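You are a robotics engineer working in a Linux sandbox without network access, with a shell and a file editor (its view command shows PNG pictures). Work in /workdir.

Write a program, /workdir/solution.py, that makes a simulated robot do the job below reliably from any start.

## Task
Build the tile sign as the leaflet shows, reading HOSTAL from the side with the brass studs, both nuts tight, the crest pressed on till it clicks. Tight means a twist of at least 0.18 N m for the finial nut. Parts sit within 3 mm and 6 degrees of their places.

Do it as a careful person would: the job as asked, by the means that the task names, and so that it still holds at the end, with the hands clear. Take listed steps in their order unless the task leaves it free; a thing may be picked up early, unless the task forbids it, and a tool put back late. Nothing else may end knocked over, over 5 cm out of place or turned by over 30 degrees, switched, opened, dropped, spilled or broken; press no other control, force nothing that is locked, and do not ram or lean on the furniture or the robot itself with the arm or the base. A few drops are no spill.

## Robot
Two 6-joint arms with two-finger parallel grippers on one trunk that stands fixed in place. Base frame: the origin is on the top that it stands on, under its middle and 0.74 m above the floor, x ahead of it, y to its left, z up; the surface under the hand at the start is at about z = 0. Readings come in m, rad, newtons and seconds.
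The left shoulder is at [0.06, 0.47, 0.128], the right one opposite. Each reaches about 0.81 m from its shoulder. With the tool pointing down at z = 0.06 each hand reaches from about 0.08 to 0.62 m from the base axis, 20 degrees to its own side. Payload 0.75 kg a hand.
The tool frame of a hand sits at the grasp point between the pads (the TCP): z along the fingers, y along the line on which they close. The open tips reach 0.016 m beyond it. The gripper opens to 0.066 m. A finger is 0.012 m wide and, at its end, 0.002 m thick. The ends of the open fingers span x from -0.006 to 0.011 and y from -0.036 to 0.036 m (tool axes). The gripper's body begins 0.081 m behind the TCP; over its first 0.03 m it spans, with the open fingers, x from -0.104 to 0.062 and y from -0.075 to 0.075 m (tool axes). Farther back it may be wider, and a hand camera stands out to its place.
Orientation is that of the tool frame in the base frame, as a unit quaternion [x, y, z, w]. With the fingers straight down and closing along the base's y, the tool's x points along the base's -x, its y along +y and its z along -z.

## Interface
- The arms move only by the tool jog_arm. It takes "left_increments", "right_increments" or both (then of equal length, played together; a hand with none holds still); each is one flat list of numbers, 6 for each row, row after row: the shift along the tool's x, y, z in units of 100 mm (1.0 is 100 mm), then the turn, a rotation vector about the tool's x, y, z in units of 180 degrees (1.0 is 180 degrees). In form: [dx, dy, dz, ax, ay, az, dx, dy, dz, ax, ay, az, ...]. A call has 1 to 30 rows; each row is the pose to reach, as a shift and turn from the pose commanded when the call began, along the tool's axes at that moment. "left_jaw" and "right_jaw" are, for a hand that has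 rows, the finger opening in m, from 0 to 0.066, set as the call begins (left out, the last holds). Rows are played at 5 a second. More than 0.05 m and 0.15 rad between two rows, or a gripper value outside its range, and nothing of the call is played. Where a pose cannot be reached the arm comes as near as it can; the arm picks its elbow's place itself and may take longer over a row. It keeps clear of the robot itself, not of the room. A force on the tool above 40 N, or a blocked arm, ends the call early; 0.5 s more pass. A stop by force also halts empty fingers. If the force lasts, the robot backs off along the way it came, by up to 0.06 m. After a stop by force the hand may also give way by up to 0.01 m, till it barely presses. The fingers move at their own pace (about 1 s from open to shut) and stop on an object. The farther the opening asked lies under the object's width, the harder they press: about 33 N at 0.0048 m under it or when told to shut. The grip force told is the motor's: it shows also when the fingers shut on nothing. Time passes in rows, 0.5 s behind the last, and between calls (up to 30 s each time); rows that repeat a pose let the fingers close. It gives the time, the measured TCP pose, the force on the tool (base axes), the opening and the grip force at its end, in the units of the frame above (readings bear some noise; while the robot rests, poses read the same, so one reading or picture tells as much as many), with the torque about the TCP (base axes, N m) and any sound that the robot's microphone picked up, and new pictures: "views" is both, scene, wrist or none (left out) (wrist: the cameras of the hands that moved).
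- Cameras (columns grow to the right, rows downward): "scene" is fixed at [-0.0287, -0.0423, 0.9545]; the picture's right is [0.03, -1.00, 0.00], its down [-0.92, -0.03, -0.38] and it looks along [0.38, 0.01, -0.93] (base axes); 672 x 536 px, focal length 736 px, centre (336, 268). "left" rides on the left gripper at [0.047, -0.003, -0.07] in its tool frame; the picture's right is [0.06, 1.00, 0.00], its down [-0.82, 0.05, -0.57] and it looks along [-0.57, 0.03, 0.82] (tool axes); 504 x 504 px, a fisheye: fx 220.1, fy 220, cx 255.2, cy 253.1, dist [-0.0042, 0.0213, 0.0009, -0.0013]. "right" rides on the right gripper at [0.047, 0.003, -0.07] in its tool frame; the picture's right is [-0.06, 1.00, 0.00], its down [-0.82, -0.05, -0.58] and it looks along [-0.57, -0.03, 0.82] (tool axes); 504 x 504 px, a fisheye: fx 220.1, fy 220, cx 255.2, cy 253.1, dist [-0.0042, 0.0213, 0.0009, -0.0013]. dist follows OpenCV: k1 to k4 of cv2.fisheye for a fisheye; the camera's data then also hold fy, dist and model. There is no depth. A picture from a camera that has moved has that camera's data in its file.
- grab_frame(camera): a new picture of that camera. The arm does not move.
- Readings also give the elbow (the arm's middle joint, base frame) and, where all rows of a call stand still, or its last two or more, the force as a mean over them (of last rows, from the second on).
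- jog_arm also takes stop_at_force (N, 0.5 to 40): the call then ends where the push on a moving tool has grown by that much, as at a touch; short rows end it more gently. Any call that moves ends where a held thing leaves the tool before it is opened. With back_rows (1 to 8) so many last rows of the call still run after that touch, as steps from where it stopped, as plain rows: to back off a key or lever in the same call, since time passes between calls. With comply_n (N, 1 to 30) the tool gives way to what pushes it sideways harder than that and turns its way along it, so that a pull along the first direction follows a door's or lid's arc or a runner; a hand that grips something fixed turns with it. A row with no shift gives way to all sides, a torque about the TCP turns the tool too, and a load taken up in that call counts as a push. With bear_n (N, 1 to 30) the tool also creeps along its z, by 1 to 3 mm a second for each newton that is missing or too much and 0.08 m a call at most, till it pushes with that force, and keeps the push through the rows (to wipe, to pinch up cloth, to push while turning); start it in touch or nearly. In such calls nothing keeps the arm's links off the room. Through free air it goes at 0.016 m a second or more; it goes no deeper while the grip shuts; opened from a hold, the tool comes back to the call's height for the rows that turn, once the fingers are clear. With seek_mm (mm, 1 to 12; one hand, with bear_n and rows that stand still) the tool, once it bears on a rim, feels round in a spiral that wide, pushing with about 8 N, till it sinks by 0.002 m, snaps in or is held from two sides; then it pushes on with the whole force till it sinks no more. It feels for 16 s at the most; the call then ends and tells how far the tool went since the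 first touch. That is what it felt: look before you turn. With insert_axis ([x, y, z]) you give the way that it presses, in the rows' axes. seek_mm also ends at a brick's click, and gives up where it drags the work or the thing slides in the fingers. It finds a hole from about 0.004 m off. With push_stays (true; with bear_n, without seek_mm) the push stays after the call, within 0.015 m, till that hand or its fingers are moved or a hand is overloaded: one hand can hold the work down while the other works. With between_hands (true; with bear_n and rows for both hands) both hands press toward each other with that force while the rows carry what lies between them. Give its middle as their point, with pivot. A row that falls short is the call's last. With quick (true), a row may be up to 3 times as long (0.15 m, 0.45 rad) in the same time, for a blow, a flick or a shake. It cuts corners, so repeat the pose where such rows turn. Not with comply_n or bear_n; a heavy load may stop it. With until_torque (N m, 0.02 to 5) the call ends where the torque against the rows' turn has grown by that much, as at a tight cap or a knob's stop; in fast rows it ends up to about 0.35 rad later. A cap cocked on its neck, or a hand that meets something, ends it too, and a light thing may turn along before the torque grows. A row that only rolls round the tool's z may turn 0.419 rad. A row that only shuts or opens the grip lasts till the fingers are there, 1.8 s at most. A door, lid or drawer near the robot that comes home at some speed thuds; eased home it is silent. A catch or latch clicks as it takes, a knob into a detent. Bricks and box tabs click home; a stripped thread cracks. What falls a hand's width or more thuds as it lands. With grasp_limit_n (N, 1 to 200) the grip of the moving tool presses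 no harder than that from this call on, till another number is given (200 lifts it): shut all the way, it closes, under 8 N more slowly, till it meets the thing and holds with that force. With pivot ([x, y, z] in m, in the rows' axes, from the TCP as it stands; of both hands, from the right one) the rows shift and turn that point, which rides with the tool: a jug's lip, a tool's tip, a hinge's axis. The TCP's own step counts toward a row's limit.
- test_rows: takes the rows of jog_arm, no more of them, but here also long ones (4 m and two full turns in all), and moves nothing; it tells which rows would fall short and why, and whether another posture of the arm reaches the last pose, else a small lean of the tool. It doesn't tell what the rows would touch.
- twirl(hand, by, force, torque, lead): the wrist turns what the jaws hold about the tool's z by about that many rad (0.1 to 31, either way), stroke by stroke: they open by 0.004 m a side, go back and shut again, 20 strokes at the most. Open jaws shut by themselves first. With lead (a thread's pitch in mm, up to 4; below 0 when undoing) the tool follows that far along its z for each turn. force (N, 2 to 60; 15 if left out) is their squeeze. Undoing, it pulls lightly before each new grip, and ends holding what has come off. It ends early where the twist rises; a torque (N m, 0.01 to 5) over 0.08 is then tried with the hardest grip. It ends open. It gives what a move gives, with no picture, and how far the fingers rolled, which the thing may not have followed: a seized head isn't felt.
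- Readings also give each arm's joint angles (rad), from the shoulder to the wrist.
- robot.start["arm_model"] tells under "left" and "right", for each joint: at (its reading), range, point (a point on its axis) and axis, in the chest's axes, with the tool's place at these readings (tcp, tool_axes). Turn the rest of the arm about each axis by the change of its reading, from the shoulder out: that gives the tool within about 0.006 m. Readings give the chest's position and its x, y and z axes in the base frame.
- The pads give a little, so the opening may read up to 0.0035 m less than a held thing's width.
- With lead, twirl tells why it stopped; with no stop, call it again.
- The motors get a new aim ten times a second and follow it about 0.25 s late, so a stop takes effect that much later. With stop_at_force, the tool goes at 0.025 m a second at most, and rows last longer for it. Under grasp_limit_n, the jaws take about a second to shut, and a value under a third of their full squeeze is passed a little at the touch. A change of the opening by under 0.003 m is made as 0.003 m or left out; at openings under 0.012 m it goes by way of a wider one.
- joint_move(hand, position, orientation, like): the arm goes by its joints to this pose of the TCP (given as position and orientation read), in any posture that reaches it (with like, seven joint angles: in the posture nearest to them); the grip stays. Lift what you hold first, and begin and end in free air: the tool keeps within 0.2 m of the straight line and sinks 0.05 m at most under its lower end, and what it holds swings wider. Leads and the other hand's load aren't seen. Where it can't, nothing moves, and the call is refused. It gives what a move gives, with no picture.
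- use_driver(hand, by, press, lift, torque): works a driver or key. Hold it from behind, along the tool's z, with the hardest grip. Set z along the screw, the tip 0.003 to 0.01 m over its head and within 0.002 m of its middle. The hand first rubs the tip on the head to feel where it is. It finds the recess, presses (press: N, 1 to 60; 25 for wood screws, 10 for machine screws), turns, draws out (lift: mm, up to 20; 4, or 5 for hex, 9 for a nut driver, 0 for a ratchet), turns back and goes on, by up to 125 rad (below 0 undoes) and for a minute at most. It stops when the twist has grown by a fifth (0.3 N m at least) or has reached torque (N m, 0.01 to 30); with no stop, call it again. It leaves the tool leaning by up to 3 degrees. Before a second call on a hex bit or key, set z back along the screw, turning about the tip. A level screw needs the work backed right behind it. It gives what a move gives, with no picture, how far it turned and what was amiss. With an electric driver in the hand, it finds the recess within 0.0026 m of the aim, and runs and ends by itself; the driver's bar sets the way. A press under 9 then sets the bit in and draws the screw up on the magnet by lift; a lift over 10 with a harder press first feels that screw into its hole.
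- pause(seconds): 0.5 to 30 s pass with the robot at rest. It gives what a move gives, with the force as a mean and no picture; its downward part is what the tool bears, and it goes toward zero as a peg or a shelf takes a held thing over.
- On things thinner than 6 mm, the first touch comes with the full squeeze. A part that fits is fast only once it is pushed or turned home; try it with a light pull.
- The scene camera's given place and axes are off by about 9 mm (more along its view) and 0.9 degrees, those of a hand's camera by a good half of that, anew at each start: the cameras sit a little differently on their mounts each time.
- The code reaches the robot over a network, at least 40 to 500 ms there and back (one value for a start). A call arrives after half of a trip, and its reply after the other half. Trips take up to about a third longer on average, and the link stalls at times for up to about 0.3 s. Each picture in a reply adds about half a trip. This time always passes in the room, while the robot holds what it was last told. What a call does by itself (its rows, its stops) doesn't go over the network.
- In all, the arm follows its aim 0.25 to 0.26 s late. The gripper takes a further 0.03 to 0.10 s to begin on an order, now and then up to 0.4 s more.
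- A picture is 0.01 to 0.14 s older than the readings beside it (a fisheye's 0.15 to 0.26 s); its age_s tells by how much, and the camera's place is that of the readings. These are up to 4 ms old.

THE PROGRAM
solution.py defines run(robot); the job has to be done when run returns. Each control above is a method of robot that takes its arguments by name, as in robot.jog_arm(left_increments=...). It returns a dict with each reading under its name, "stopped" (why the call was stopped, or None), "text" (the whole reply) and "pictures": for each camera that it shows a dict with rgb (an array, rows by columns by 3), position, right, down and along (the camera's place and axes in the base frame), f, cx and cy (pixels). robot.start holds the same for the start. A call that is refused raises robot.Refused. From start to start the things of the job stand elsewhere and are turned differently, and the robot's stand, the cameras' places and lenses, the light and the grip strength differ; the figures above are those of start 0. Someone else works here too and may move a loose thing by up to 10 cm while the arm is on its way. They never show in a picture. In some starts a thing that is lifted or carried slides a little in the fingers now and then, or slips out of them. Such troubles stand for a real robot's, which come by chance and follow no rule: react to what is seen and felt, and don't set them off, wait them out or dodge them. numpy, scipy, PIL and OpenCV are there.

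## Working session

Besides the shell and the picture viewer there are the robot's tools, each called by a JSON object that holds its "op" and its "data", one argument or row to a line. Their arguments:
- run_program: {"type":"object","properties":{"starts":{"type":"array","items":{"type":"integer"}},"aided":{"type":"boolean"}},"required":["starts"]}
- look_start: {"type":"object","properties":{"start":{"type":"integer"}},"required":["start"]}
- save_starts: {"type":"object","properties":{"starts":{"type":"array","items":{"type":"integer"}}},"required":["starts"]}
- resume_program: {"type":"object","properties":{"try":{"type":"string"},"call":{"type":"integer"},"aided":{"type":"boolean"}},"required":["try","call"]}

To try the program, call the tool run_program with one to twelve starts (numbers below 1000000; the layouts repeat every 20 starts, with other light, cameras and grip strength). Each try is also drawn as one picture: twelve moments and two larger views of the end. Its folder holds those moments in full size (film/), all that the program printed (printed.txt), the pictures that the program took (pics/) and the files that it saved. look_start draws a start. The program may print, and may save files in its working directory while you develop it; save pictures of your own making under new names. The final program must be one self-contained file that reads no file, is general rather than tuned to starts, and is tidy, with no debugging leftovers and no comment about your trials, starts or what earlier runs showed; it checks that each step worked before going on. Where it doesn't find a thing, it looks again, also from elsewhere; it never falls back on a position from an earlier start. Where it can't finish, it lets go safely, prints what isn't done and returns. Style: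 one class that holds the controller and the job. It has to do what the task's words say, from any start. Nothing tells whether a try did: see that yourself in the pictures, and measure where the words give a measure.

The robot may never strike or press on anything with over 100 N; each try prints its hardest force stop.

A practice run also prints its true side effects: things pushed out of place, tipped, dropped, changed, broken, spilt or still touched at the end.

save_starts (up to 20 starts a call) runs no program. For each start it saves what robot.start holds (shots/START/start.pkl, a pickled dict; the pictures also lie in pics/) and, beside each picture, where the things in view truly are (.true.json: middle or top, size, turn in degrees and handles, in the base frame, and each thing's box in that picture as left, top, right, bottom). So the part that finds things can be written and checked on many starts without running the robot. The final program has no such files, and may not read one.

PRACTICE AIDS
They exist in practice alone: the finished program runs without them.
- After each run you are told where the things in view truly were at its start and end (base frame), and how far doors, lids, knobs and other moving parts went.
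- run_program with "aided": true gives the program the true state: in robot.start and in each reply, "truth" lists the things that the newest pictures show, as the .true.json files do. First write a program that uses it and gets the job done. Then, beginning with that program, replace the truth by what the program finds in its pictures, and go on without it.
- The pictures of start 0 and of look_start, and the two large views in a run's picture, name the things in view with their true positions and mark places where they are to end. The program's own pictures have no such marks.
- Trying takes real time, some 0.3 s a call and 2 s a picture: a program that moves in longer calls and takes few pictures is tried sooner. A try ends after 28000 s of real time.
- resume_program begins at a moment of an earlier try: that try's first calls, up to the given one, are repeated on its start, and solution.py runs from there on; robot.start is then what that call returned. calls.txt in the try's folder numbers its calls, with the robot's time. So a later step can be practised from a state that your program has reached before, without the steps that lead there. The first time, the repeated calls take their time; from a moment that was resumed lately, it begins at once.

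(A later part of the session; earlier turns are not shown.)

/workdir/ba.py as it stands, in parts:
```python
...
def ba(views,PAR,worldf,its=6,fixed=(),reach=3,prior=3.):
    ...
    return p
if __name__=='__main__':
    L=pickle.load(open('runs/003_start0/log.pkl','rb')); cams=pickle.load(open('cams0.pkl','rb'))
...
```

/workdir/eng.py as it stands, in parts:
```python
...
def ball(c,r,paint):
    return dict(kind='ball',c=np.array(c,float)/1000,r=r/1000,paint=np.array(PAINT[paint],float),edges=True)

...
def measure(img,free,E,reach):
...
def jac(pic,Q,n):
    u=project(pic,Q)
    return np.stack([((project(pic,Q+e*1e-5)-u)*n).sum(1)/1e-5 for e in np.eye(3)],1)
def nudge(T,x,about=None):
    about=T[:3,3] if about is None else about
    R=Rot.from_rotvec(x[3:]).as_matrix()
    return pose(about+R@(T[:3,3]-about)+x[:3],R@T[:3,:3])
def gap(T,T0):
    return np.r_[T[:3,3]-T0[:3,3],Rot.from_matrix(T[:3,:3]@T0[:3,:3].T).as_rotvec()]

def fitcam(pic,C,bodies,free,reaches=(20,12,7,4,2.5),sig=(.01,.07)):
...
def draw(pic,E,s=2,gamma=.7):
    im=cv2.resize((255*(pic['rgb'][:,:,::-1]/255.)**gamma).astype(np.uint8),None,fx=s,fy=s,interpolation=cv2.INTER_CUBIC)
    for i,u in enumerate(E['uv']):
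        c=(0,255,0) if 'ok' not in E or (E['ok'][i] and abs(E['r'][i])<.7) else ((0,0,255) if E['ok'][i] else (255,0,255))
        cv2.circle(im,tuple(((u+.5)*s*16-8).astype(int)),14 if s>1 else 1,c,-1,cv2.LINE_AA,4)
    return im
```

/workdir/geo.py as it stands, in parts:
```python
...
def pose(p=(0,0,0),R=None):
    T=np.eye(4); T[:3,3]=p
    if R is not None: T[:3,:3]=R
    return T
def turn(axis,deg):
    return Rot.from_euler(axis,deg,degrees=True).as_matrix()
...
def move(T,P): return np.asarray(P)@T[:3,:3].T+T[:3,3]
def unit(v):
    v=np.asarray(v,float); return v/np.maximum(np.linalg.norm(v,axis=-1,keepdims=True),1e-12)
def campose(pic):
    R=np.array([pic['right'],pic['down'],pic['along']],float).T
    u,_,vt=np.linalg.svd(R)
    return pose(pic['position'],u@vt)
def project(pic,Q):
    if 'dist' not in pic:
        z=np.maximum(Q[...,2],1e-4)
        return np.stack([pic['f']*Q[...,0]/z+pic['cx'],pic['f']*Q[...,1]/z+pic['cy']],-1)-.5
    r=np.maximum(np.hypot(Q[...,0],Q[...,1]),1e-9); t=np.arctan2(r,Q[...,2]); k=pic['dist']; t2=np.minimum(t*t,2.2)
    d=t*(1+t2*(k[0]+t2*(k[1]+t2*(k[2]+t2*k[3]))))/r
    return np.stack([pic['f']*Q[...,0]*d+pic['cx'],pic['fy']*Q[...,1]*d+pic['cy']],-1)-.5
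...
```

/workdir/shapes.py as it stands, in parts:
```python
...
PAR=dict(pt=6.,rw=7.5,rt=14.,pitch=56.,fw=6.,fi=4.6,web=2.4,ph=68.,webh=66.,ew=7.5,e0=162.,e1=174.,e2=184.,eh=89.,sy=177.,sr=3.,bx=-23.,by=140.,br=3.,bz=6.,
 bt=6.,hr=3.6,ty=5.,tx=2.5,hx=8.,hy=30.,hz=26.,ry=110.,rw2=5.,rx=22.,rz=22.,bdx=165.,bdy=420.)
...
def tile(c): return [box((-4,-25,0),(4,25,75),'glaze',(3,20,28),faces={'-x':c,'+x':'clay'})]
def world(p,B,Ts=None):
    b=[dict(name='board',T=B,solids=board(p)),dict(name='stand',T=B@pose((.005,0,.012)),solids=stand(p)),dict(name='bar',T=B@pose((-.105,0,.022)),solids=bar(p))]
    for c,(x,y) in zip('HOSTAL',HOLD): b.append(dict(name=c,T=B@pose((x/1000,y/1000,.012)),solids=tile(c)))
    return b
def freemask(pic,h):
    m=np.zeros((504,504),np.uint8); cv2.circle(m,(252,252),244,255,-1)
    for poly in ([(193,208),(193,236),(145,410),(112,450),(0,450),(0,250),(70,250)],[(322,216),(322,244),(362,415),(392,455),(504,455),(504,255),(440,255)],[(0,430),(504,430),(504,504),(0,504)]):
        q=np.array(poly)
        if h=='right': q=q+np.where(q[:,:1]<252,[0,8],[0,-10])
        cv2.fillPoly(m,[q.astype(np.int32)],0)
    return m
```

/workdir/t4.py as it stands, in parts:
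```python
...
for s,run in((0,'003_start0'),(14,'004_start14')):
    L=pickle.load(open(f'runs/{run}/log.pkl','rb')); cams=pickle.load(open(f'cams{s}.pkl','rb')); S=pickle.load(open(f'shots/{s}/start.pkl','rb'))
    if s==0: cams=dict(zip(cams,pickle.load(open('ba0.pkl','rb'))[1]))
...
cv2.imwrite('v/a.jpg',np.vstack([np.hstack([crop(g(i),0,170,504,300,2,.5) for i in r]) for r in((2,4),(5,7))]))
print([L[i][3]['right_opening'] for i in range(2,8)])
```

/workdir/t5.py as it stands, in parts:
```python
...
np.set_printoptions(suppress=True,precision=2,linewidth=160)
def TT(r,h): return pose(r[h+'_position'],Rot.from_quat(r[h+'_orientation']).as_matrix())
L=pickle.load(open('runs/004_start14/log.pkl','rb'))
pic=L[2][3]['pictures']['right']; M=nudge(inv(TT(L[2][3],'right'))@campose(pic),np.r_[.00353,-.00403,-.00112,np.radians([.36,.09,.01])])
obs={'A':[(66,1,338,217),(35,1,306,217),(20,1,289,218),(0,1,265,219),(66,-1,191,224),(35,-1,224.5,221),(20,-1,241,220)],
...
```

```bash
cd /workdir; cat > t6.py <<'EOF'
from shapes import *
import pickle
from scipy.optimize import least_squares
np.set_printoptions(suppress=True,precision=2,linewidth=160)
def TT(r,h): return pose(r[h+'_position'],Rot.from_quat(r[h+'_orientation']).as_matrix())
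F0=np.array([[14.5,28.2,-32.9],[8.1,1.,14.75],[8.1,.3,14.75],[-1.3,.3,14.8],[-25.7,7.4,-56.]])
def fpts(F,op):
    P=[];T=[]
    for s in(-1,1):
        G=np.c_[F[:,0],s*(F[:,1]+op*500),F[:,2]]/1000
        for a,b,t in((0,1,np.linspace(.25,.96,30)),(2,3,np.linspace(.15,.85,10)),(3,4,np.linspace(.04,.85,40))):
            P.append(G[a]+t[:,None]*(G[b]-G[a])); T.append(np.tile(s*unit(G[b]-G[a]),(len(t),1)))
    return np.vstack(P),np.vstack(T)
def fexp(pic,M,F,op):
    P,T=fpts(F,op); uv=project(pic,move(inv(M),P)); tg=unit(project(pic,move(inv(M),P+T*1e-4))-uv)
    return dict(P=P,uv=uv,n=np.c_[-tg[:,1],tg[:,0]],e=np.tile([70.,60,50],(len(P),1)))
free=np.full((504,504),255,np.uint8)
def fitmount(pic,M0,F,op,M=None,reaches=(16,10,5,2.5)):
    img=pic['rgb'].astype(np.float32); M=M0 if M is None else M; W0=np.diag(1/np.repeat((.004,.006),3)**2)*10
    for reach in reaches:
        E=fexp(pic,M,F,op); d,ok,m=measure(img,free,E,reach); tgt=E['uv']+d[:,None]*E['n']; P=E['P']
        for c in np.geomspace(reach*.6,max(.6,reach*.12),5):
            Q=move(inv(M),P); r=((project(pic,Q)-tgt)*E['n']).sum(1)
            G=jac(pic,Q,E['n'])@M[:3,:3].T; J=-np.c_[G,np.cross(P-M[:3,3],G)]; w=ok/(1+(r/c)**2)**2
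            M=nudge(M,-np.linalg.solve((J.T*w)@J+W0,(J.T*w)@r+W0@gap(M,M0)))
    E.update(ok=ok,r=r,tgt=tgt,w=w); return M,E
if __name__=='__main__':
    groups=[]
    for s in range(20):
        S=pickle.load(open(f'shots/{s}/start.pkl','rb'))
        for h in('left','right'): groups.append(dict(M0=inv(TT(S,h))@campose(S['pictures'][h]),v=[(S['pictures'][h],S[h+'_opening'])],s=s,h=h))
    L=pickle.load(open('runs/004_start14/log.pkl','rb'))
    for h,idx in(('left',range(8,13)),('right',range(2,7))):
        g=[x for x in groups if x['s']==14 and x['h']==h][0]; g['v']=[(L[i][3]['pictures'][h],L[i][3][h+'_opening']) for i in idx]*3
    F=F0.copy()
    for it in range(5):
        for g in groups:
            g['M'],E=fitmount(g['v'][0][0],g['M0'],F,g['v'][0][1],g.get('M'),(16,10,5,2.5) if it<2 else (3,))
            g['E']=[fitmount(p,g['M0'],F,op,g['M'],(3,))[1] for p,op in g['v']]
        H=np.eye(15)/3**2; b=H@(F-F0).ravel()
        for g in groups:
            Jm=[];Jf=[];r=[];w=[]
            for (pic,op),E in zip(g['v'],g['E']):
                M=g['M'];P=fpts(F,op)[0];Q=move(inv(M),P); rr=((project(pic,Q)-E['tgt'])*E['n']).sum(1)
                G=jac(pic,Q,E['n'])@M[:3,:3].T; Jm.append(-np.c_[G,np.cross(P-M[:3,3],G)])
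                Jf.append(np.stack([((fpts(F+e.reshape(5,3)*.01,op)[0]-P)*G).sum(1)/.01 for e in np.eye(15)],1)); r.append(rr); w.append(E['ok']/(1+(rr/.7)**2))
            Jm,Jf,r,w=map(np.concatenate,(Jm,Jf,r,w)); W0=np.diag(1/np.repeat((.003,.005),3)**2)
            A=np.linalg.inv((Jm.T*w)@Jm+W0); Bm=(Jm.T*w)@Jf
            H+=(Jf.T*w)@Jf-Bm.T@A@Bm; b+=(Jf.T*w)@r-Bm.T@A@((Jm.T*w)@r+W0@gap(g['M'],g['M0']))
        F=F-np.linalg.solve(H,b).reshape(5,3)
    print(F)
    G=np.array([gap(g['M'],g['M0']) for g in groups])*[1e3,1e3,1e3,57.3,57.3,57.3]
    print(G.mean(0),G.std(0)); print(G[[0,28,29]]); print(np.array([np.mean(g['E'][0]['ok']&(abs(g['E'][0]['r'])<.5)) for g in groups]))
    cv2.imwrite('v/a.jpg',draw(groups[0]['v'][0][0],groups[0]['E'][0],3)[550:1300,100:1450])
EOF
python3 t6.py
```

```text
[[ 17.59  24.1  -34.11]
 [  7.81   2.02  15.17]
 [  8.09  -0.04  15.93]
 [ -2.1   -0.09  15.95]
 [-28.1    7.25 -55.13]]
[ 0.    0.36 -0.02  0.   -0.   -0.02] [4.01 3.44 4.54 0.11 0.05 0.13]
[[ 2.01 -0.83 -2.1   0.1   0.05 -0.1 ]
 [-3.28  3.88  0.16  0.09 -0.04 -0.28]
 [ 3.08 -4.12  0.04  0.18  0.03 -0.05]]
[0.79 0.97 0.93 0.9  0.79 0.94 0.92 0.67 0.84 0.83 0.95 0.26 0.94 0.99 0.99 0.71 0.89 0.87 0.99 0.94 0.91 0.96 0.86 0.71 0.99 0.81 0.89 0.97 0.81 0.97 0.97
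 0.84 0.97 0.74 0.97 1.   0.94 0.96 0.95 0.98]
```

View /workdir/v/a.jpg

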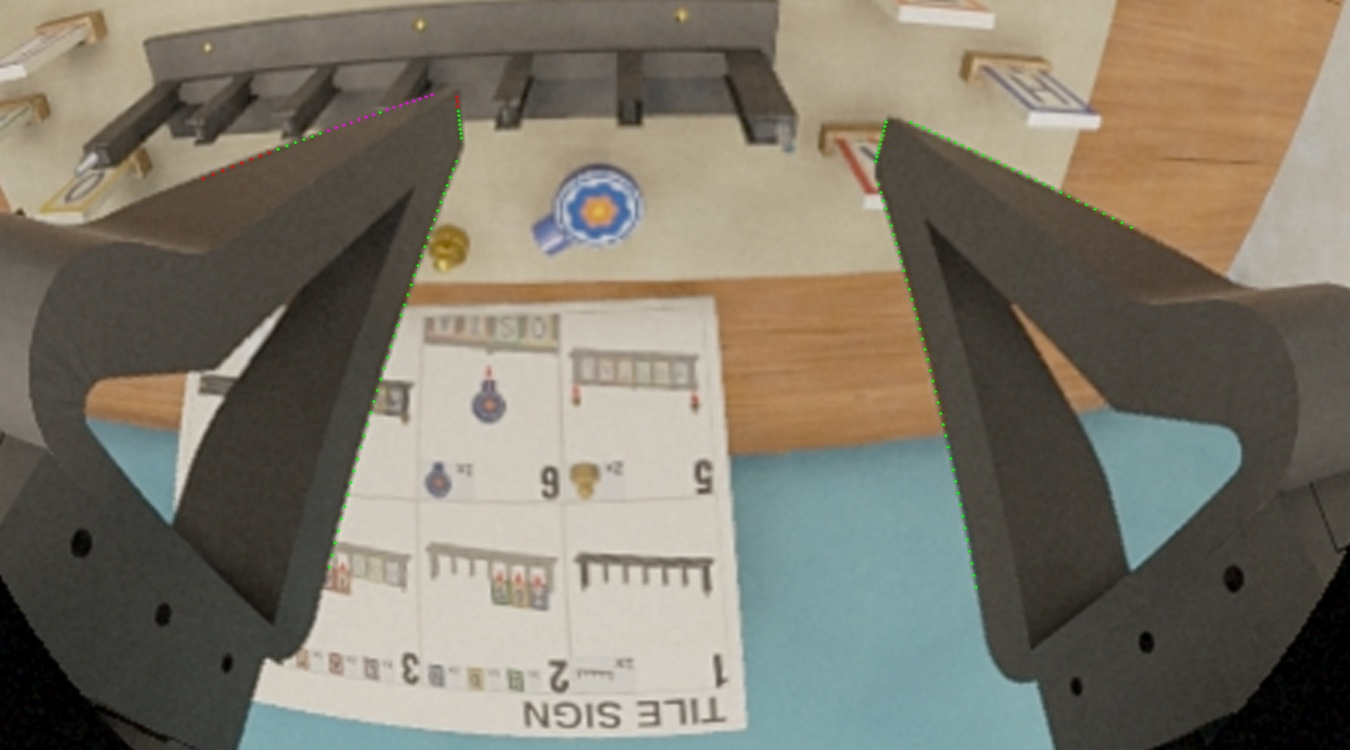

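```bash
cd /workdir; cat > t7.py <<'EOF'
from ba import *
L=pickle.load(open('runs/004_start14/log.pkl','rb')); cams=pickle.load(open('cams14.pkl','rb')); p0,_=pickle.load(open('ba0.pkl','rb'))
B=pose((.362,-.091,0))
def nut(p): return [rod((0,0,p['dh']/2),p['dr'],p['dh']/2,'brass'),rod((0,0,p['dh']+2),p['nr'],2,'brass'),ball((0,0,p['qz']),p['qr'],'brass')]
def crest(p): return [rod((0,0,0),p['cr'],p['ch'],'cobalt',0),rod((0,0,(p['s0']-20)/2),p['s1'],(-20-p['s0'])/2,'cobalt')]
PAINT['brass']=(190,150,40)
P=dict(p0,dh=14.,dr=13.,nr=4.5,qz=23.,qr=7.,cr=27.5,ch=6.,s0=-42.5,s1=12.,n1x=405.,n1y=247.,n1z=12.,n2x=166.,n2y=-76.,n2z=12.,n2t=116.,n2a=180.,cx=462.,cy=121.,cz=21.,ct=97.,ca=-90.)
def wf(p):
    W=world(p,B)
    W=[b for b in W if b['name']!='A']
    W.append(dict(name='n1',T=pose(np.array([p['n1x'],p['n1y'],p['n1z']])/1000),solids=nut(p)))
    W.append(dict(name='n2',T=pose(np.array([p['n2x'],p['n2y'],p['n2z']])/1000,turn('z',p['n2a'])@turn('y',p['n2t']))@pose((0,0,-.010)),solids=nut(p)))
    W.append(dict(name='c',T=pose(np.array([p['cx'],p['cy'],p['cz']])/1000,turn('z',p['ca'])@turn('y',p['ct'])),solids=crest(p)))
    return W
idx=(16,17,18,19,21,30,31,32,33,35,36,37,38,23,27,28,22,24,25,26)
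views=[dict(pic=L[i][3]['pictures'][L[i][0]],C=cams[i],free=freemask(None,L[i][0])) for i in idx]
new=[k for k in P if k not in p0]
P=ba(views,P,wf,its=5,fixed=list(p0),reach=7,prior=10)
P=ba(views,P,wf,its=5,fixed=('bdy',),reach=3,prior=10)
ims=[draw(v['pic'],v['E'],3)[200:800,480:1080] for i,v in zip(idx,views) if i in (17,18,31,32,37,38)]
cv2.imwrite('v/a.jpg',np.vstack([np.hstack(ims[:3]),np.hstack(ims[3:])]))
EOF
python3 t7.py
```

```text
0 14933 0.344 0.74
1 14933 0.332 0.758
2 14936 0.33 0.76
3 14927 0.329 0.76
4 14927 0.325 0.76
dh=13.40(0.17) dr=12.78(0.07) nr=6.56(0.11) qz=22.85(0.20) qr=7.14(0.08) cr=25.87(0.28) ch=5.16(0.29) s0=-38.70(0.66) s1=11.25(0.37) n1x=405.97(0.08) n1y=247.35(0.11) n1z=12.21(0.18) n2x=166.70(0.12) n2y=-75.87(0.12) n2z=12.12(0.22) n2t=114.58(0.50) n2a=175.53(0.54) cx=463.39(0.30) cy=123.92(0.42) cz=21.22(0.29) ct=96.28(0.74) ca=-87.21(0.83)
0 13893 0.27 0.823
1 13937 0.254 0.844
2 13891 0.253 0.847
3 13849 0.253 0.848
4 13821 0.247 0.848
pt=6.27(0.06) rw=7.12(0.04) rt=14.25(0.10) pitch=55.96(0.04) fw=5.79(0.05) fi=5.38(0.12) web=2.40(10.00) ph=72.86(0.13) webh=66.00(10.00) ew=7.13(0.07) e0=162.12(0.11) e1=174.74(0.52) e2=183.72(0.09) eh=91.15(0.13) sy=177.08(0.11) sr=2.42(0.08) bx=-25.05(0.12) by=140.04(0.17) br=2.13(0.09) bz=7.07(0.22) bt=5.20(0.07) hr=3.62(0.10) ty=4.85(0.12) tx=2.09(0.12) hx=8.64(0.06) hy=29.57(0.09) hz=24.88(0.12) ry=109.94(0.11) rw2=4.95(0.10) rx=22.78(0.09) rz=21.08(0.14) bdx=164.97(0.06) dh=13.37(0.16) dr=12.87(0.07) nr=6.59(0.11) qz=22.83(0.19) qr=7.15(0.08) cr=24.65(0.20) ch=4.72(0.24) s0=-36.49(0.53) s1=12.11(0.41) n1x=406.02(0.08) n1y=247.33(0.11) n1z=12.16(0.17) n2x=166.63(0.13) n2y=-75.74(0.12) n2z=12.06(0.21) n2t=114.19(0.46) n2a=175.74(0.49) cx=464.42(0.25) cy=125.61(0.28) cz=21.27(0.24) ct=94.03(0.65) ca=-83.48(0.84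)
```

View /workdir/v/a.jpg

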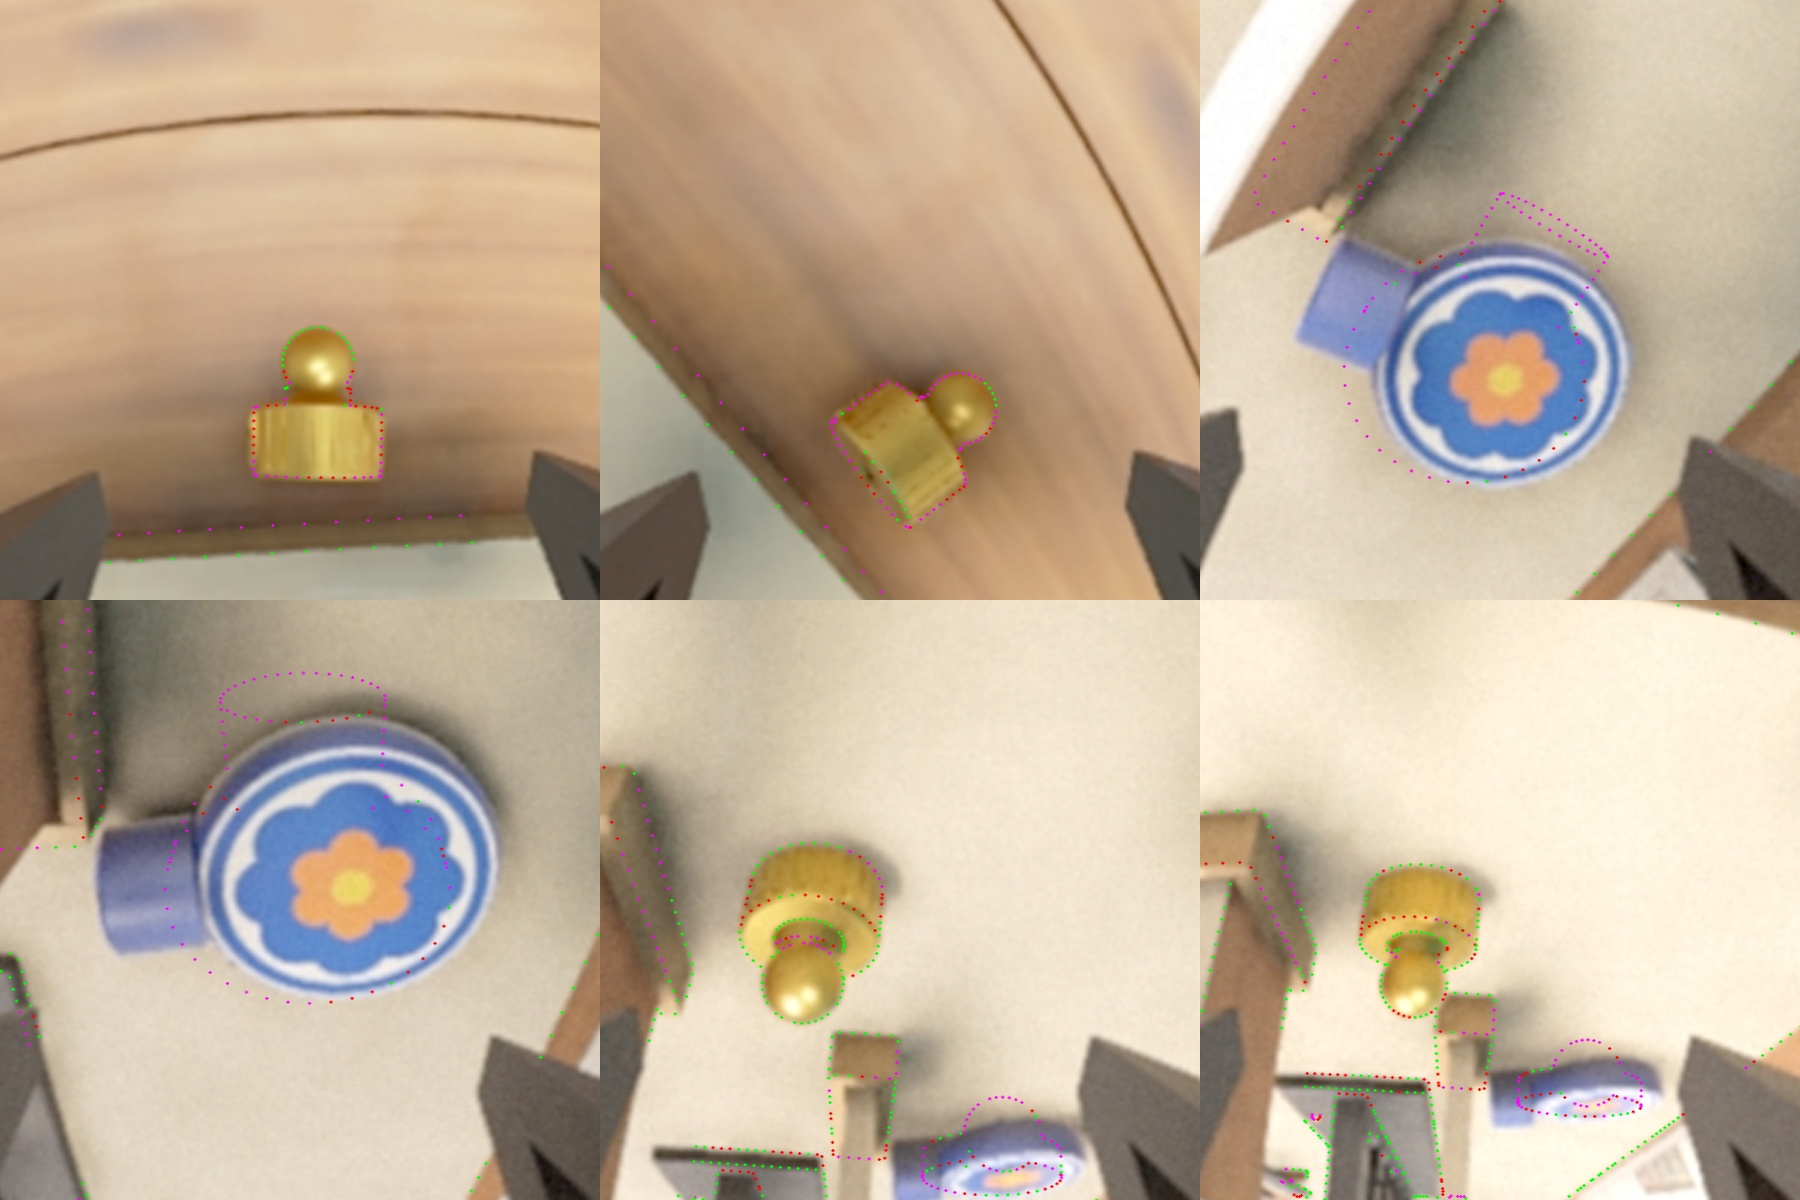

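```bash
cd /workdir; sed -i 's/cx=462.,cy=121.,cz=21.,ct=97.,ca=-90./cx=470.,cy=129.,cz=21.,ct=97.,ca=6./' t7.py; python3 t7.py | tail -1 | cut -c400-; cat > t8.py <<'EOF'
from geo import *
from eng import gap
import pickle
from scipy.optimize import least_squares
np.set_printoptions(suppress=True,precision=2,linewidth=160)
def fkf(m,chest):
    at=np.array(m['at']);P=np.array(m['point'])+chest;A=unit(np.array(m['axis'])); u,_,vt=np.linalg.svd(np.array(m['tool_axes']).T)
    T0=pose(np.array(m['tcp'])+chest,u@vt)
    def fk(q):
        T=np.eye(4)
        for j in(0,1,3,4,5,6):
            R=Rot.from_rotvec(A[j]*(q[j]-at[j])).as_matrix(); T=T@pose(P[j]-R@P[j],R)
        return T@T0
    return fk
for s,run in((0,'003_start0'),):
    L=pickle.load(open(f'runs/{run}/log.pkl','rb')); S=pickle.load(open(f'shots/{s}/start.pkl','rb'))
    h='left'; fk=fkf(S['arm_model'][h],np.array([0,0,.128])); qp=np.array(S[h+'_joint angles'])
    print(fk(np.zeros(7)).round(4)*1000)
    for hh,p,R,r in L:
        if hh!=h: continue
        q=np.array(r[h+'_joint angles']); T=pose(p,R)
        x=least_squares(lambda x:gap(fk(q+np.insert(x,2,0)),T),np.zeros(6)).x
        print(np.delete(q-qp,2),(-x*1000).round(0)); qp=q
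EOF
python3 t8.py
```

```text
0.12) ry=109.92(0.11) rw2=4.96(0.10) rx=22.77(0.09) rz=21.08(0.14) bdx=164.96(0.06) dh=13.34(0.16) dr=12.87(0.07) nr=6.60(0.11) qz=22.80(0.19) qr=7.15(0.08) cr=24.91(0.10) ch=5.44(0.13) s0=-41.04(0.17) s1=11.12(0.13) n1x=406.01(0.08) n1y=247.36(0.11) n1z=12.17(0.17) n2x=166.63(0.13) n2y=-75.74(0.12) n2z=12.06(0.21) n2t=114.17(0.46) n2a=175.75(0.49) cx=469.83(0.13) cy=129.44(0.15) cz=20.36(0.15) ct=97.39(0.31) ca=6.54(0.36)
[[1000.     0.7   -0.7  119.6]
 [  -0.7 1000.     0.   470. ]
 [   0.7   -0.  1000.   927.8]
 [   0.     0.     0.  1000. ]]
[-0.05  0.    0.27  0.   -0.29 -0.05] [  5.  13. -15.   1.   8.   5.]
[ 0.    0.    0.15  0.   -0.16 -0.  ] [  5.  -1. -16.   1.   9.   4.]
[-0.12  0.04 -0.07  0.    0.05 -0.12] [ 1. -8.  9.  4.  1.  2.]
[ 0.    0.   -0.    0.   -0.    1.56] [ 1. -5.  4.  8. -3. -9.]
[ 0.07  0.19 -0.2  -0.    0.01  0.08] [-4. -9. 12.  5. -3. -6.]
[ 0.   -0.   -0.09  0.    0.09  0.  ] [-4. -6. 13.  5. -6. -5.]
[-0.07 -0.16  0.28  0.   -0.1  -1.64] [ 1. 18. -7.  4.  3.  5.]
[ 0.   -0.01  0.   -0.   -0.   -1.58] [ 1. 13. -2.  3.  1. -3.]
[ 0.07  0.17 -0.19  0.    0.01  0.07] [-4. -8. 13.  3. -2. -5.]
[ 0.  0. -0.  0. -0.  0.] [-4. -8. 12.  5. -4. -5.]
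[ 0.  0.  0. -0.  0.  0.] [-4. -7. 12.  2. -4. -4.]
[-0.07 -0.18  0.07  0.01  0.11 -0.07] [ 2. 15. -0.  7. -5.  3.]
[-0.13 -0.39  0.67  0.   -0.29 -0.13] [ 2.  8. -8. 10.  1.  2.]
[-0.    0.02  0.08  0.   -0.11 -0.01] [ -1. -11.  -4.  10.   3.  -6.]
[-0.   -0.02 -0.06  0.    0.11  1.57] [-2.  5. 14.  8. -6. -8.]
[ 0.05 -0.02  0.13  0.   -0.12  0.06] [-5.  4. -3.  8.  0. -4.]
[ 0.12  0.19 -0.53 -0.    0.34  0.12] [ -7. -10.  10.   4.  -1.  -6.]
[-0.13  0.73 -1.04  0.    0.31 -0.12] [ 0. -2. -5.  6. 12.  5.]
[ 0.   -0.03  0.33  0.   -0.29  0.  ] [  0.  24. -10.   6.   5.   5.]
[ 0.03 -0.28  0.08  0.    0.19  0.03] [-4. 14.  2.  6. -1. -1.]
[ 0.26 -0.44  0.81 -0.01 -0.39  0.26] [-2.  9. -4.  1.  0. -1.]
[ 0.02  0.05  0.16  0.   -0.22  0.02] [-6. -9. -7.  1.  1. -1.]
[ 0.12  0.38 -0.58 -0.    0.21  0.12] [-4. -9. 13. -3. -3. -1.]
```

```bash
cd /workdir; cat > t9.py <<'EOF'
from shapes import *
import pickle
def TT(r,h): return pose(r[h+'_position'],Rot.from_quat(r[h+'_orientation']).as_matrix())
def boxe(lo,hi):
    c=(np.array(lo)+hi)/2e3;h=(np.array(hi)-lo)/2e3;E=[]
    for a in range(3):
        b,d=(a+1)%3,(a+2)%3
        for i in(-1,1):
            for j in(-1,1):
                p=np.zeros((25,3));p[:,a]=np.linspace(-1,1,25)*h[a];p[:,b]=i*h[b];p[:,d]=j*h[d];E.append(p+c)
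    return np.vstack(E)
P=np.vstack([boxe((-30,-75,-100),(30,75,-81)),boxe((36,-10,-82),(62,10,-62)),boxe((-104,-22,-150),(-60,22,-100)),boxe((-30,-30,-200),(30,30,-100)),boxe((-2,-35,15),(8,35,16))])
ims=[]
for run,i,h,s,xy in(('004_start14',2,'right',14,(.362,-.091,0)),(None,0,'right',11,(.36,-.013,0)),(None,0,'left',5,(.324,.082,-3)),(None,0,'right',2,(.337,.027,-3))):
    r=pickle.load(open(f'shots/{s}/start.pkl','rb')) if run is None else pickle.load(open(f'runs/{run}/log.pkl','rb'))[i][3]
    pic=r['pictures']['scene']; W=world(PAR,pose((xy[0],xy[1],0),turn('z',xy[2])))
    C,E=fitcam(pic,campose(pic),W,np.full((536,672),255,np.uint8),sig=(.01,.02))
    uv=project(pic,move(inv(C)@TT(r,h),P)); c=uv.mean(0).astype(int); s=2.4
    im=cv2.warpAffine((255*(pic['rgb'][:,:,::-1]/255.)**.5).astype(np.uint8),np.array([[s,0,380-s*c[0]],[0,s,380-s*c[1]]]),(760,760),flags=cv2.INTER_CUBIC)
    for u in (uv-c)*s+380: cv2.circle(im,(int(u[0]),int(u[1])),1,(0,0,255),-1)
    ims.append(im)
cv2.imwrite('v/a.jpg',np.vstack([np.hstack(ims[:2]),np.hstack(ims[2:])]))
EOF
python3 t9.py
```

```text
(no output)
```

View /workdir/v/a.jpg

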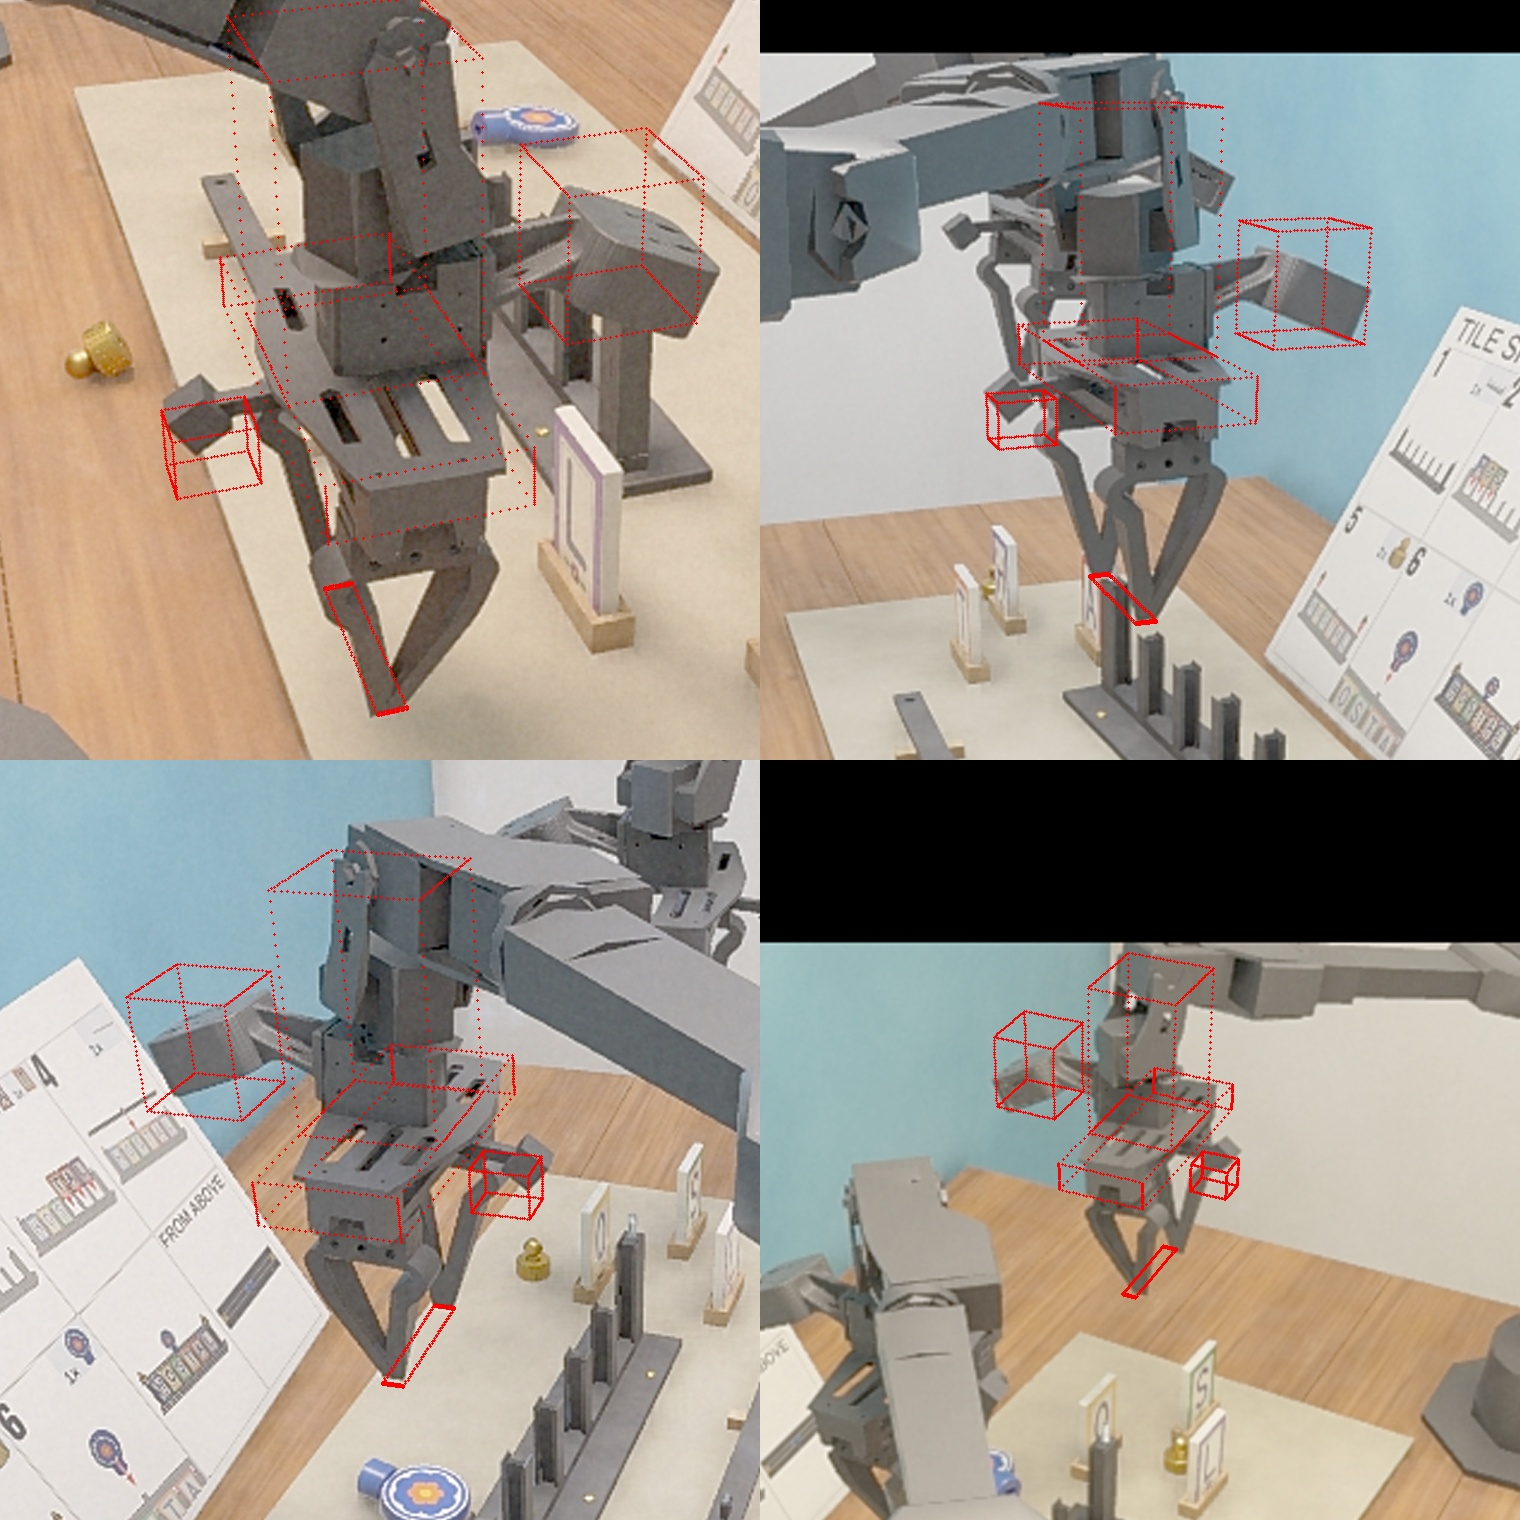

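```bash
cd /workdir
cat > solution.py <<'EOF'
import numpy as np, pickle
from scipy.spatial.transform import Rotation as Rot
def run(robot):
    def Rz(a): return Rot.from_euler('z',a).as_matrix()
    def Ry(a): return Rot.from_euler('y',a).as_matrix()
    def fk(q):
        A=Rz(-q[0]); B=A@Ry(q[1]); C=B@Ry(q[2]); D=C@Rz(-q[3])@Ry(q[4])@Rz(-q[5])
        return np.array([.06,.47,.128])+B@[.06,0,.3]+C@[0,0,.3]+D@[0,0,.1998],D
    q0=np.array([1.0,.5,.95,0.3,1.45,.5])
    robot.joint_move(hand='right',position=[.25,-.35,.25],orientation=[0,1,0,0])
    p,R=fk(q0)
    r=robot.joint_move(hand='left',position=p.tolist(),orientation=Rot.from_matrix(R).as_quat().tolist())
    cur=[p,R]; log=[]
    def go(qs):
        rows=[]
        for q in qs:
            p,R=fk(q); rows+=list(cur[1].T@(p-cur[0])*10)+list(Rot.from_matrix(cur[1].T@R).as_rotvec()/np.pi)
        r=robot.jog_arm(left_increments=[float(x) for x in rows]); cur[:]=p,R
        log.append((q,r['left_joint angles'],r['left_position'],r['left_wrist_force'],r['clock']))
    s=np.array([1,1,-1,1,1,1])*.004
    for k in list(range(0,10))+list(range(10,-10,-1))+list(range(-10,6)): go([q0+s*k])
    for k in range(6): go([q0+s*5])
    for k in (12,12,12,12,-5,-5,-5,-5): go([q0+s*k]*2)
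    pickle.dump((q0,log),open('log.pkl','wb'))
    for q,m,p,f,c in log: print(c,np.round((q-q0)*1000),np.round((np.delete(m,2)-q0)*1000),np.round((p-fk(np.delete(m,2))[0])*1000,1),f)
EOF
```

```text
(no output)
```

{"op": "run_program", "data": {
  "starts": [3]
}}

```text
start 3: the program crashed; ended at 53 s after 59 calls; force stops 0; side effects: none; picture: runs/005_start3/film.png
truly, at the start (base frame, m): sign stand middle [0.365, -0.065, 0.067], turned -91.0 degrees; blue letter tile middle [0.373, 0.275, 0.05], turned -91.0 degrees; yellow letter tile middle [0.409, -0.321, 0.05], turned -91.0 degrees; green letter tile middle [0.357, -0.405, 0.05], turned -91.0 degrees; orange letter tile middle [0.321, 0.191, 0.05], turned -91.0 degrees; red letter tile middle [0.421, 0.189, 0.05], turned -91.0 degrees; purple letter tile middle [0.309, -0.318, 0.05], turned -91.0 degrees; top bar middle [0.255, -0.062, 0.032], turned -91.0 degrees; finial nut middle [0.284, 0.227, 0.027], turned -81.0 degrees; finial nut middle [0.495, -0.152, 0.027], turned -36.0 degrees; flower crest middle [0.446, 0.034, 0.022], turned -37.0 degrees; beige work board middle [0.36, -0.065, 0.013], turned -91.0 degrees; tile sign leaflet middle [0.64, -0.1, 0.133], turned -90.0 degrees
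truly, at the end (base frame, m): sign stand middle [0.365, -0.065, 0.067], turned -91.0 degrees; blue letter tile middle [0.373, 0.275, 0.05], turned -91.0 degrees; yellow letter tile middle [0.409, -0.321, 0.05], turned -91.0 degrees; green letter tile middle [0.357, -0.405, 0.05], turned -91.0 degrees; orange letter tile middle [0.321, 0.191, 0.05], turned -91.0 degrees; red letter tile middle [0.421, 0.189, 0.05], turned -91.0 degrees; purple letter tile middle [0.309, -0.318, 0.05], turned -91.0 degrees; top bar middle [0.255, -0.062, 0.032], turned -91.0 degrees; finial nut middle [0.284, 0.227, 0.027], turned -81.0 degrees; finial nut middle [0.495, -0.152, 0.027], turned -36.0 degrees; flower crest middle [0.446, 0.034, 0.022], turned -37.0 degrees; beige work board middle [0.36, -0.065, 0.013], turned -91.0 degrees; tile sign leaflet middle [0.64, -0.1, 0.133], turned -90.0 degrees
Traceback (most recent call last):
  File "solution.py", line 23, in run
    for k in (12,12,12,12,-5,-5,-5,-5): go([q0+s*k]*2)
                                        ~~^^^^^^^^^^^^
  File "solution.py", line 18, in go
    r=robot.jog_arm(left_increments=[float(x) for x in rows]); cur[:]=p,R
Refused: row 1 steps farther than a row can; nothing moved
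```

```bash
cd /workdir; python3 -c "
import pickle,numpy as np,glob
q0,log=pickle.load(open(sorted(glob.glob('runs/*/log.pkl'))[-1],'rb'))
for q,m,p,f,c in log[:14]: print(c,round((q-q0)[0]*1000),np.round((np.delete(m,2)-q0)*1000*[1,1,-1,1,1,1]).astype(int),f)
"
```

```text
Traceback (most recent call last):
  File "<string>", line 3, in <module>
    q0,log=pickle.load(open(sorted(glob.glob('runs/*/log.pkl'))[-1],'rb'))
    ^^^^^^
ValueError: too many values to unpack (expected 2)
```

```bash
cd /workdir; sed -i 's/for k in (12,12,12,12,-5,-5,-5,-5)/for k in (9,9,9,9,5,1,1,1,-3,-3,-3)/; $d' solution.py
```

```text
(no output)
```

{"op": "run_program", "data": {
  "starts": [3],
  "aided": true
}}

```text
start 3: the program ran to its end; ended at 60 s after 65 calls; force stops 0; side effects: none; picture: runs/006_start3/film.png
truly, at the start (base frame, m): sign stand middle [0.365, -0.065, 0.067], turned -91.0 degrees; blue letter tile middle [0.373, 0.275, 0.05], turned -91.0 degrees; yellow letter tile middle [0.409, -0.321, 0.05], turned -91.0 degrees; green letter tile middle [0.357, -0.405, 0.05], turned -91.0 degrees; orange letter tile middle [0.321, 0.191, 0.05], turned -91.0 degrees; red letter tile middle [0.421, 0.189, 0.05], turned -91.0 degrees; purple letter tile middle [0.309, -0.318, 0.05], turned -91.0 degrees; top bar middle [0.255, -0.062, 0.032], turned -91.0 degrees; finial nut middle [0.284, 0.227, 0.027], turned -81.0 degrees; finial nut middle [0.495, -0.152, 0.027], turned -36.0 degrees; flower crest middle [0.446, 0.034, 0.022], turned -37.0 degrees; beige work board middle [0.36, -0.065, 0.013], turned -91.0 degrees; tile sign leaflet middle [0.64, -0.1, 0.133], turned -90.0 degrees
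truly, at the end (base frame, m): sign stand middle [0.365, -0.065, 0.067], turned -91.0 degrees; blue letter tile middle [0.373, 0.275, 0.05], turned -91.0 degrees; yellow letter tile middle [0.409, -0.321, 0.05], turned -91.0 degrees; green letter tile middle [0.357, -0.405, 0.05], turned -91.0 degrees; orange letter tile middle [0.321, 0.191, 0.05], turned -91.0 degrees; red letter tile middle [0.421, 0.189, 0.05], turned -91.0 degrees; purple letter tile middle [0.309, -0.318, 0.05], turned -91.0 degrees; top bar middle [0.255, -0.062, 0.032], turned -91.0 degrees; finial nut middle [0.284, 0.227, 0.027], turned -81.0 degrees; finial nut middle [0.495, -0.152, 0.027], turned -36.0 degrees; flower crest middle [0.446, 0.034, 0.022], turned -37.0 degrees; beige work board middle [0.36, -0.065, 0.013], turned -91.0 degrees; tile sign leaflet middle [0.64, -0.1, 0.133], turned -90.0 degrees
```

```bash
cd /workdir; python3 -c "
import pickle,numpy as np,glob
q0,log=pickle.load(open(sorted(glob.glob('runs/*/log.pkl'))[-1],'rb'))
for q,m,p,f,c in log: print(c,round((q-q0)[0]*1000),*np.round((np.delete(m,2)-q0)*1000*[1,1,-1,1,1,1]).astype(int))
"
```

```text
3.5 0 -2 8 -15 -7 2 6
4.4 4 -2 17 -8 0 6 6
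5.3 8 4 17 -8 5 9 6
6.1 12 7 18 -6 7 7 8
7.0 16 12 27 6 11 23 15
7.9 20 18 27 6 12 16 18
8.7 24 18 34 8 21 25 18
9.6 28 23 34 9 25 23 22
10.5 32 25 39 11 26 28 27
11.3 36 28 45 15 32 30 27
12.2 40 31 60 41 39 51 32
13.1 36 31 60 42 37 51 34
13.9 32 31 60 39 33 41 32
14.8 28 31 60 32 30 32 27
15.7 24 30 60 27 25 28 27
16.5 20 26 60 20 21 23 20
17.4 16 25 59 20 14 23 20
18.4 12 18 48 8 12 9 17
19.2 8 11 46 8 9 20 10
20.1 4 9 43 6 0 11 10
21.0 0 4 39 1 -3 7 3
21.8 -4 0 38 1 -5 6 3
22.7 -8 -2 29 -10 -10 -5 -4
23.6 -12 -9 29 -13 -10 -1 -8
24.4 -16 -10 27 -12 -16 -5 -13
25.3 -20 -12 18 -17 -22 -14 -13
26.2 -24 -17 11 -27 -26 -22 -24
27.1 -28 -23 8 -29 -31 -26 -25
28.0 -32 -28 8 -29 -31 -22 -27
28.9 -36 -30 3 -31 -35 -31 -32
29.8 -40 -35 -3 -43 -38 -38 -37
30.7 -36 -37 -3 -43 -36 -35 -37
31.6 -32 -35 -3 -43 -35 -33 -37
32.4 -28 -33 -3 -41 -33 -24 -27
33.3 -24 -30 -3 -40 -29 -26 -27
34.2 -20 -26 -4 -38 -24 -19 -27
35.0 -16 -21 -3 -36 -21 -19 -22
35.9 -12 -17 -1 -27 -14 -8 -20
36.8 -8 -14 1 -24 -9 -5 -13
37.6 -4 -7 1 -22 -9 -7 -8
38.5 0 -7 6 -22 0 -1 -6
39.6 4 0 11 -17 2 0 -1
40.4 8 2 17 -10 5 7 6
41.3 12 9 25 4 5 20 10
42.1 16 12 27 6 11 20 15
43.0 20 16 27 6 18 16 15
43.9 20 16 27 6 19 16 15
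44.7 20 16 27 6 19 16 15
45.6 20 16 27 6 19 16 15
46.5 20 16 27 6 19 16 15
47.4 20 16 27 6 19 16 15
48.2 20 16 29 6 19 16 15
49.3 36 35 41 15 30 34 34
50.4 36 35 41 15 30 34 34
51.4 36 35 41 15 30 34 34
52.5 36 35 41 16 30 34 34
53.5 20 30 41 9 16 18 29
54.6 4 9 41 4 2 9 11
55.7 4 9 41 2 2 9 11
56.8 4 9 39 2 2 9 11
57.8 -12 -5 29 -8 -16 -5 -3
58.9 -12 -5 29 -8 -16 -5 -3
60.0 -12 -5 27 -8 -16 -5 -3
```

```bash
cd /workdir; python3 - <<'EOF'
s=open('solution.py').read()
s=s[:s.index("    s=np.array([1,1,-1")]+'''
    q=q0.copy(); out=[]
    for j,n,rep in ((1,1,1),(2,1,1),(4,1,1),(2,3,0)):
        seq=[]
        for d in [1]*16+[-1]*22+[1]*6:
            qa=q.copy(); q=q.copy(); q[j]+=d*.003
            go([qa+(q-qa)*(k+1)/n for k in range(n)])
            seq.append((round((q-q0)[j]*1000),round((np.delete(log[-1][1],2)-q0)[j]*1000)))
        print(j,n,' '.join(f'{a}:{b}' for a,b in seq))
    for ax in range(3):
        seq=[]
        for d in [1]*14+[-1]*22+[1]*8:
            row=[0.]*6; row[ax]=d*.01
            r=robot.jog_arm(left_increments=row); cur[0]=cur[0]+cur[1][:,ax]*d*.001
            seq.append(((cur[0]-fk(q0)[0])@cur[1]*1000)[ax].round())
            seq.append(((r['left_position']-fk(q0)[0])@cur[1]*1000).round(1))
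        print(ax,' '.join(f'{a:.0f}:{b[0]},{b[1]},{b[2]}' for a,b in zip(seq[::2],seq[1::2])))
'''
open('solution.py','w').write(s)
EOF
```

```text
(no output)
```

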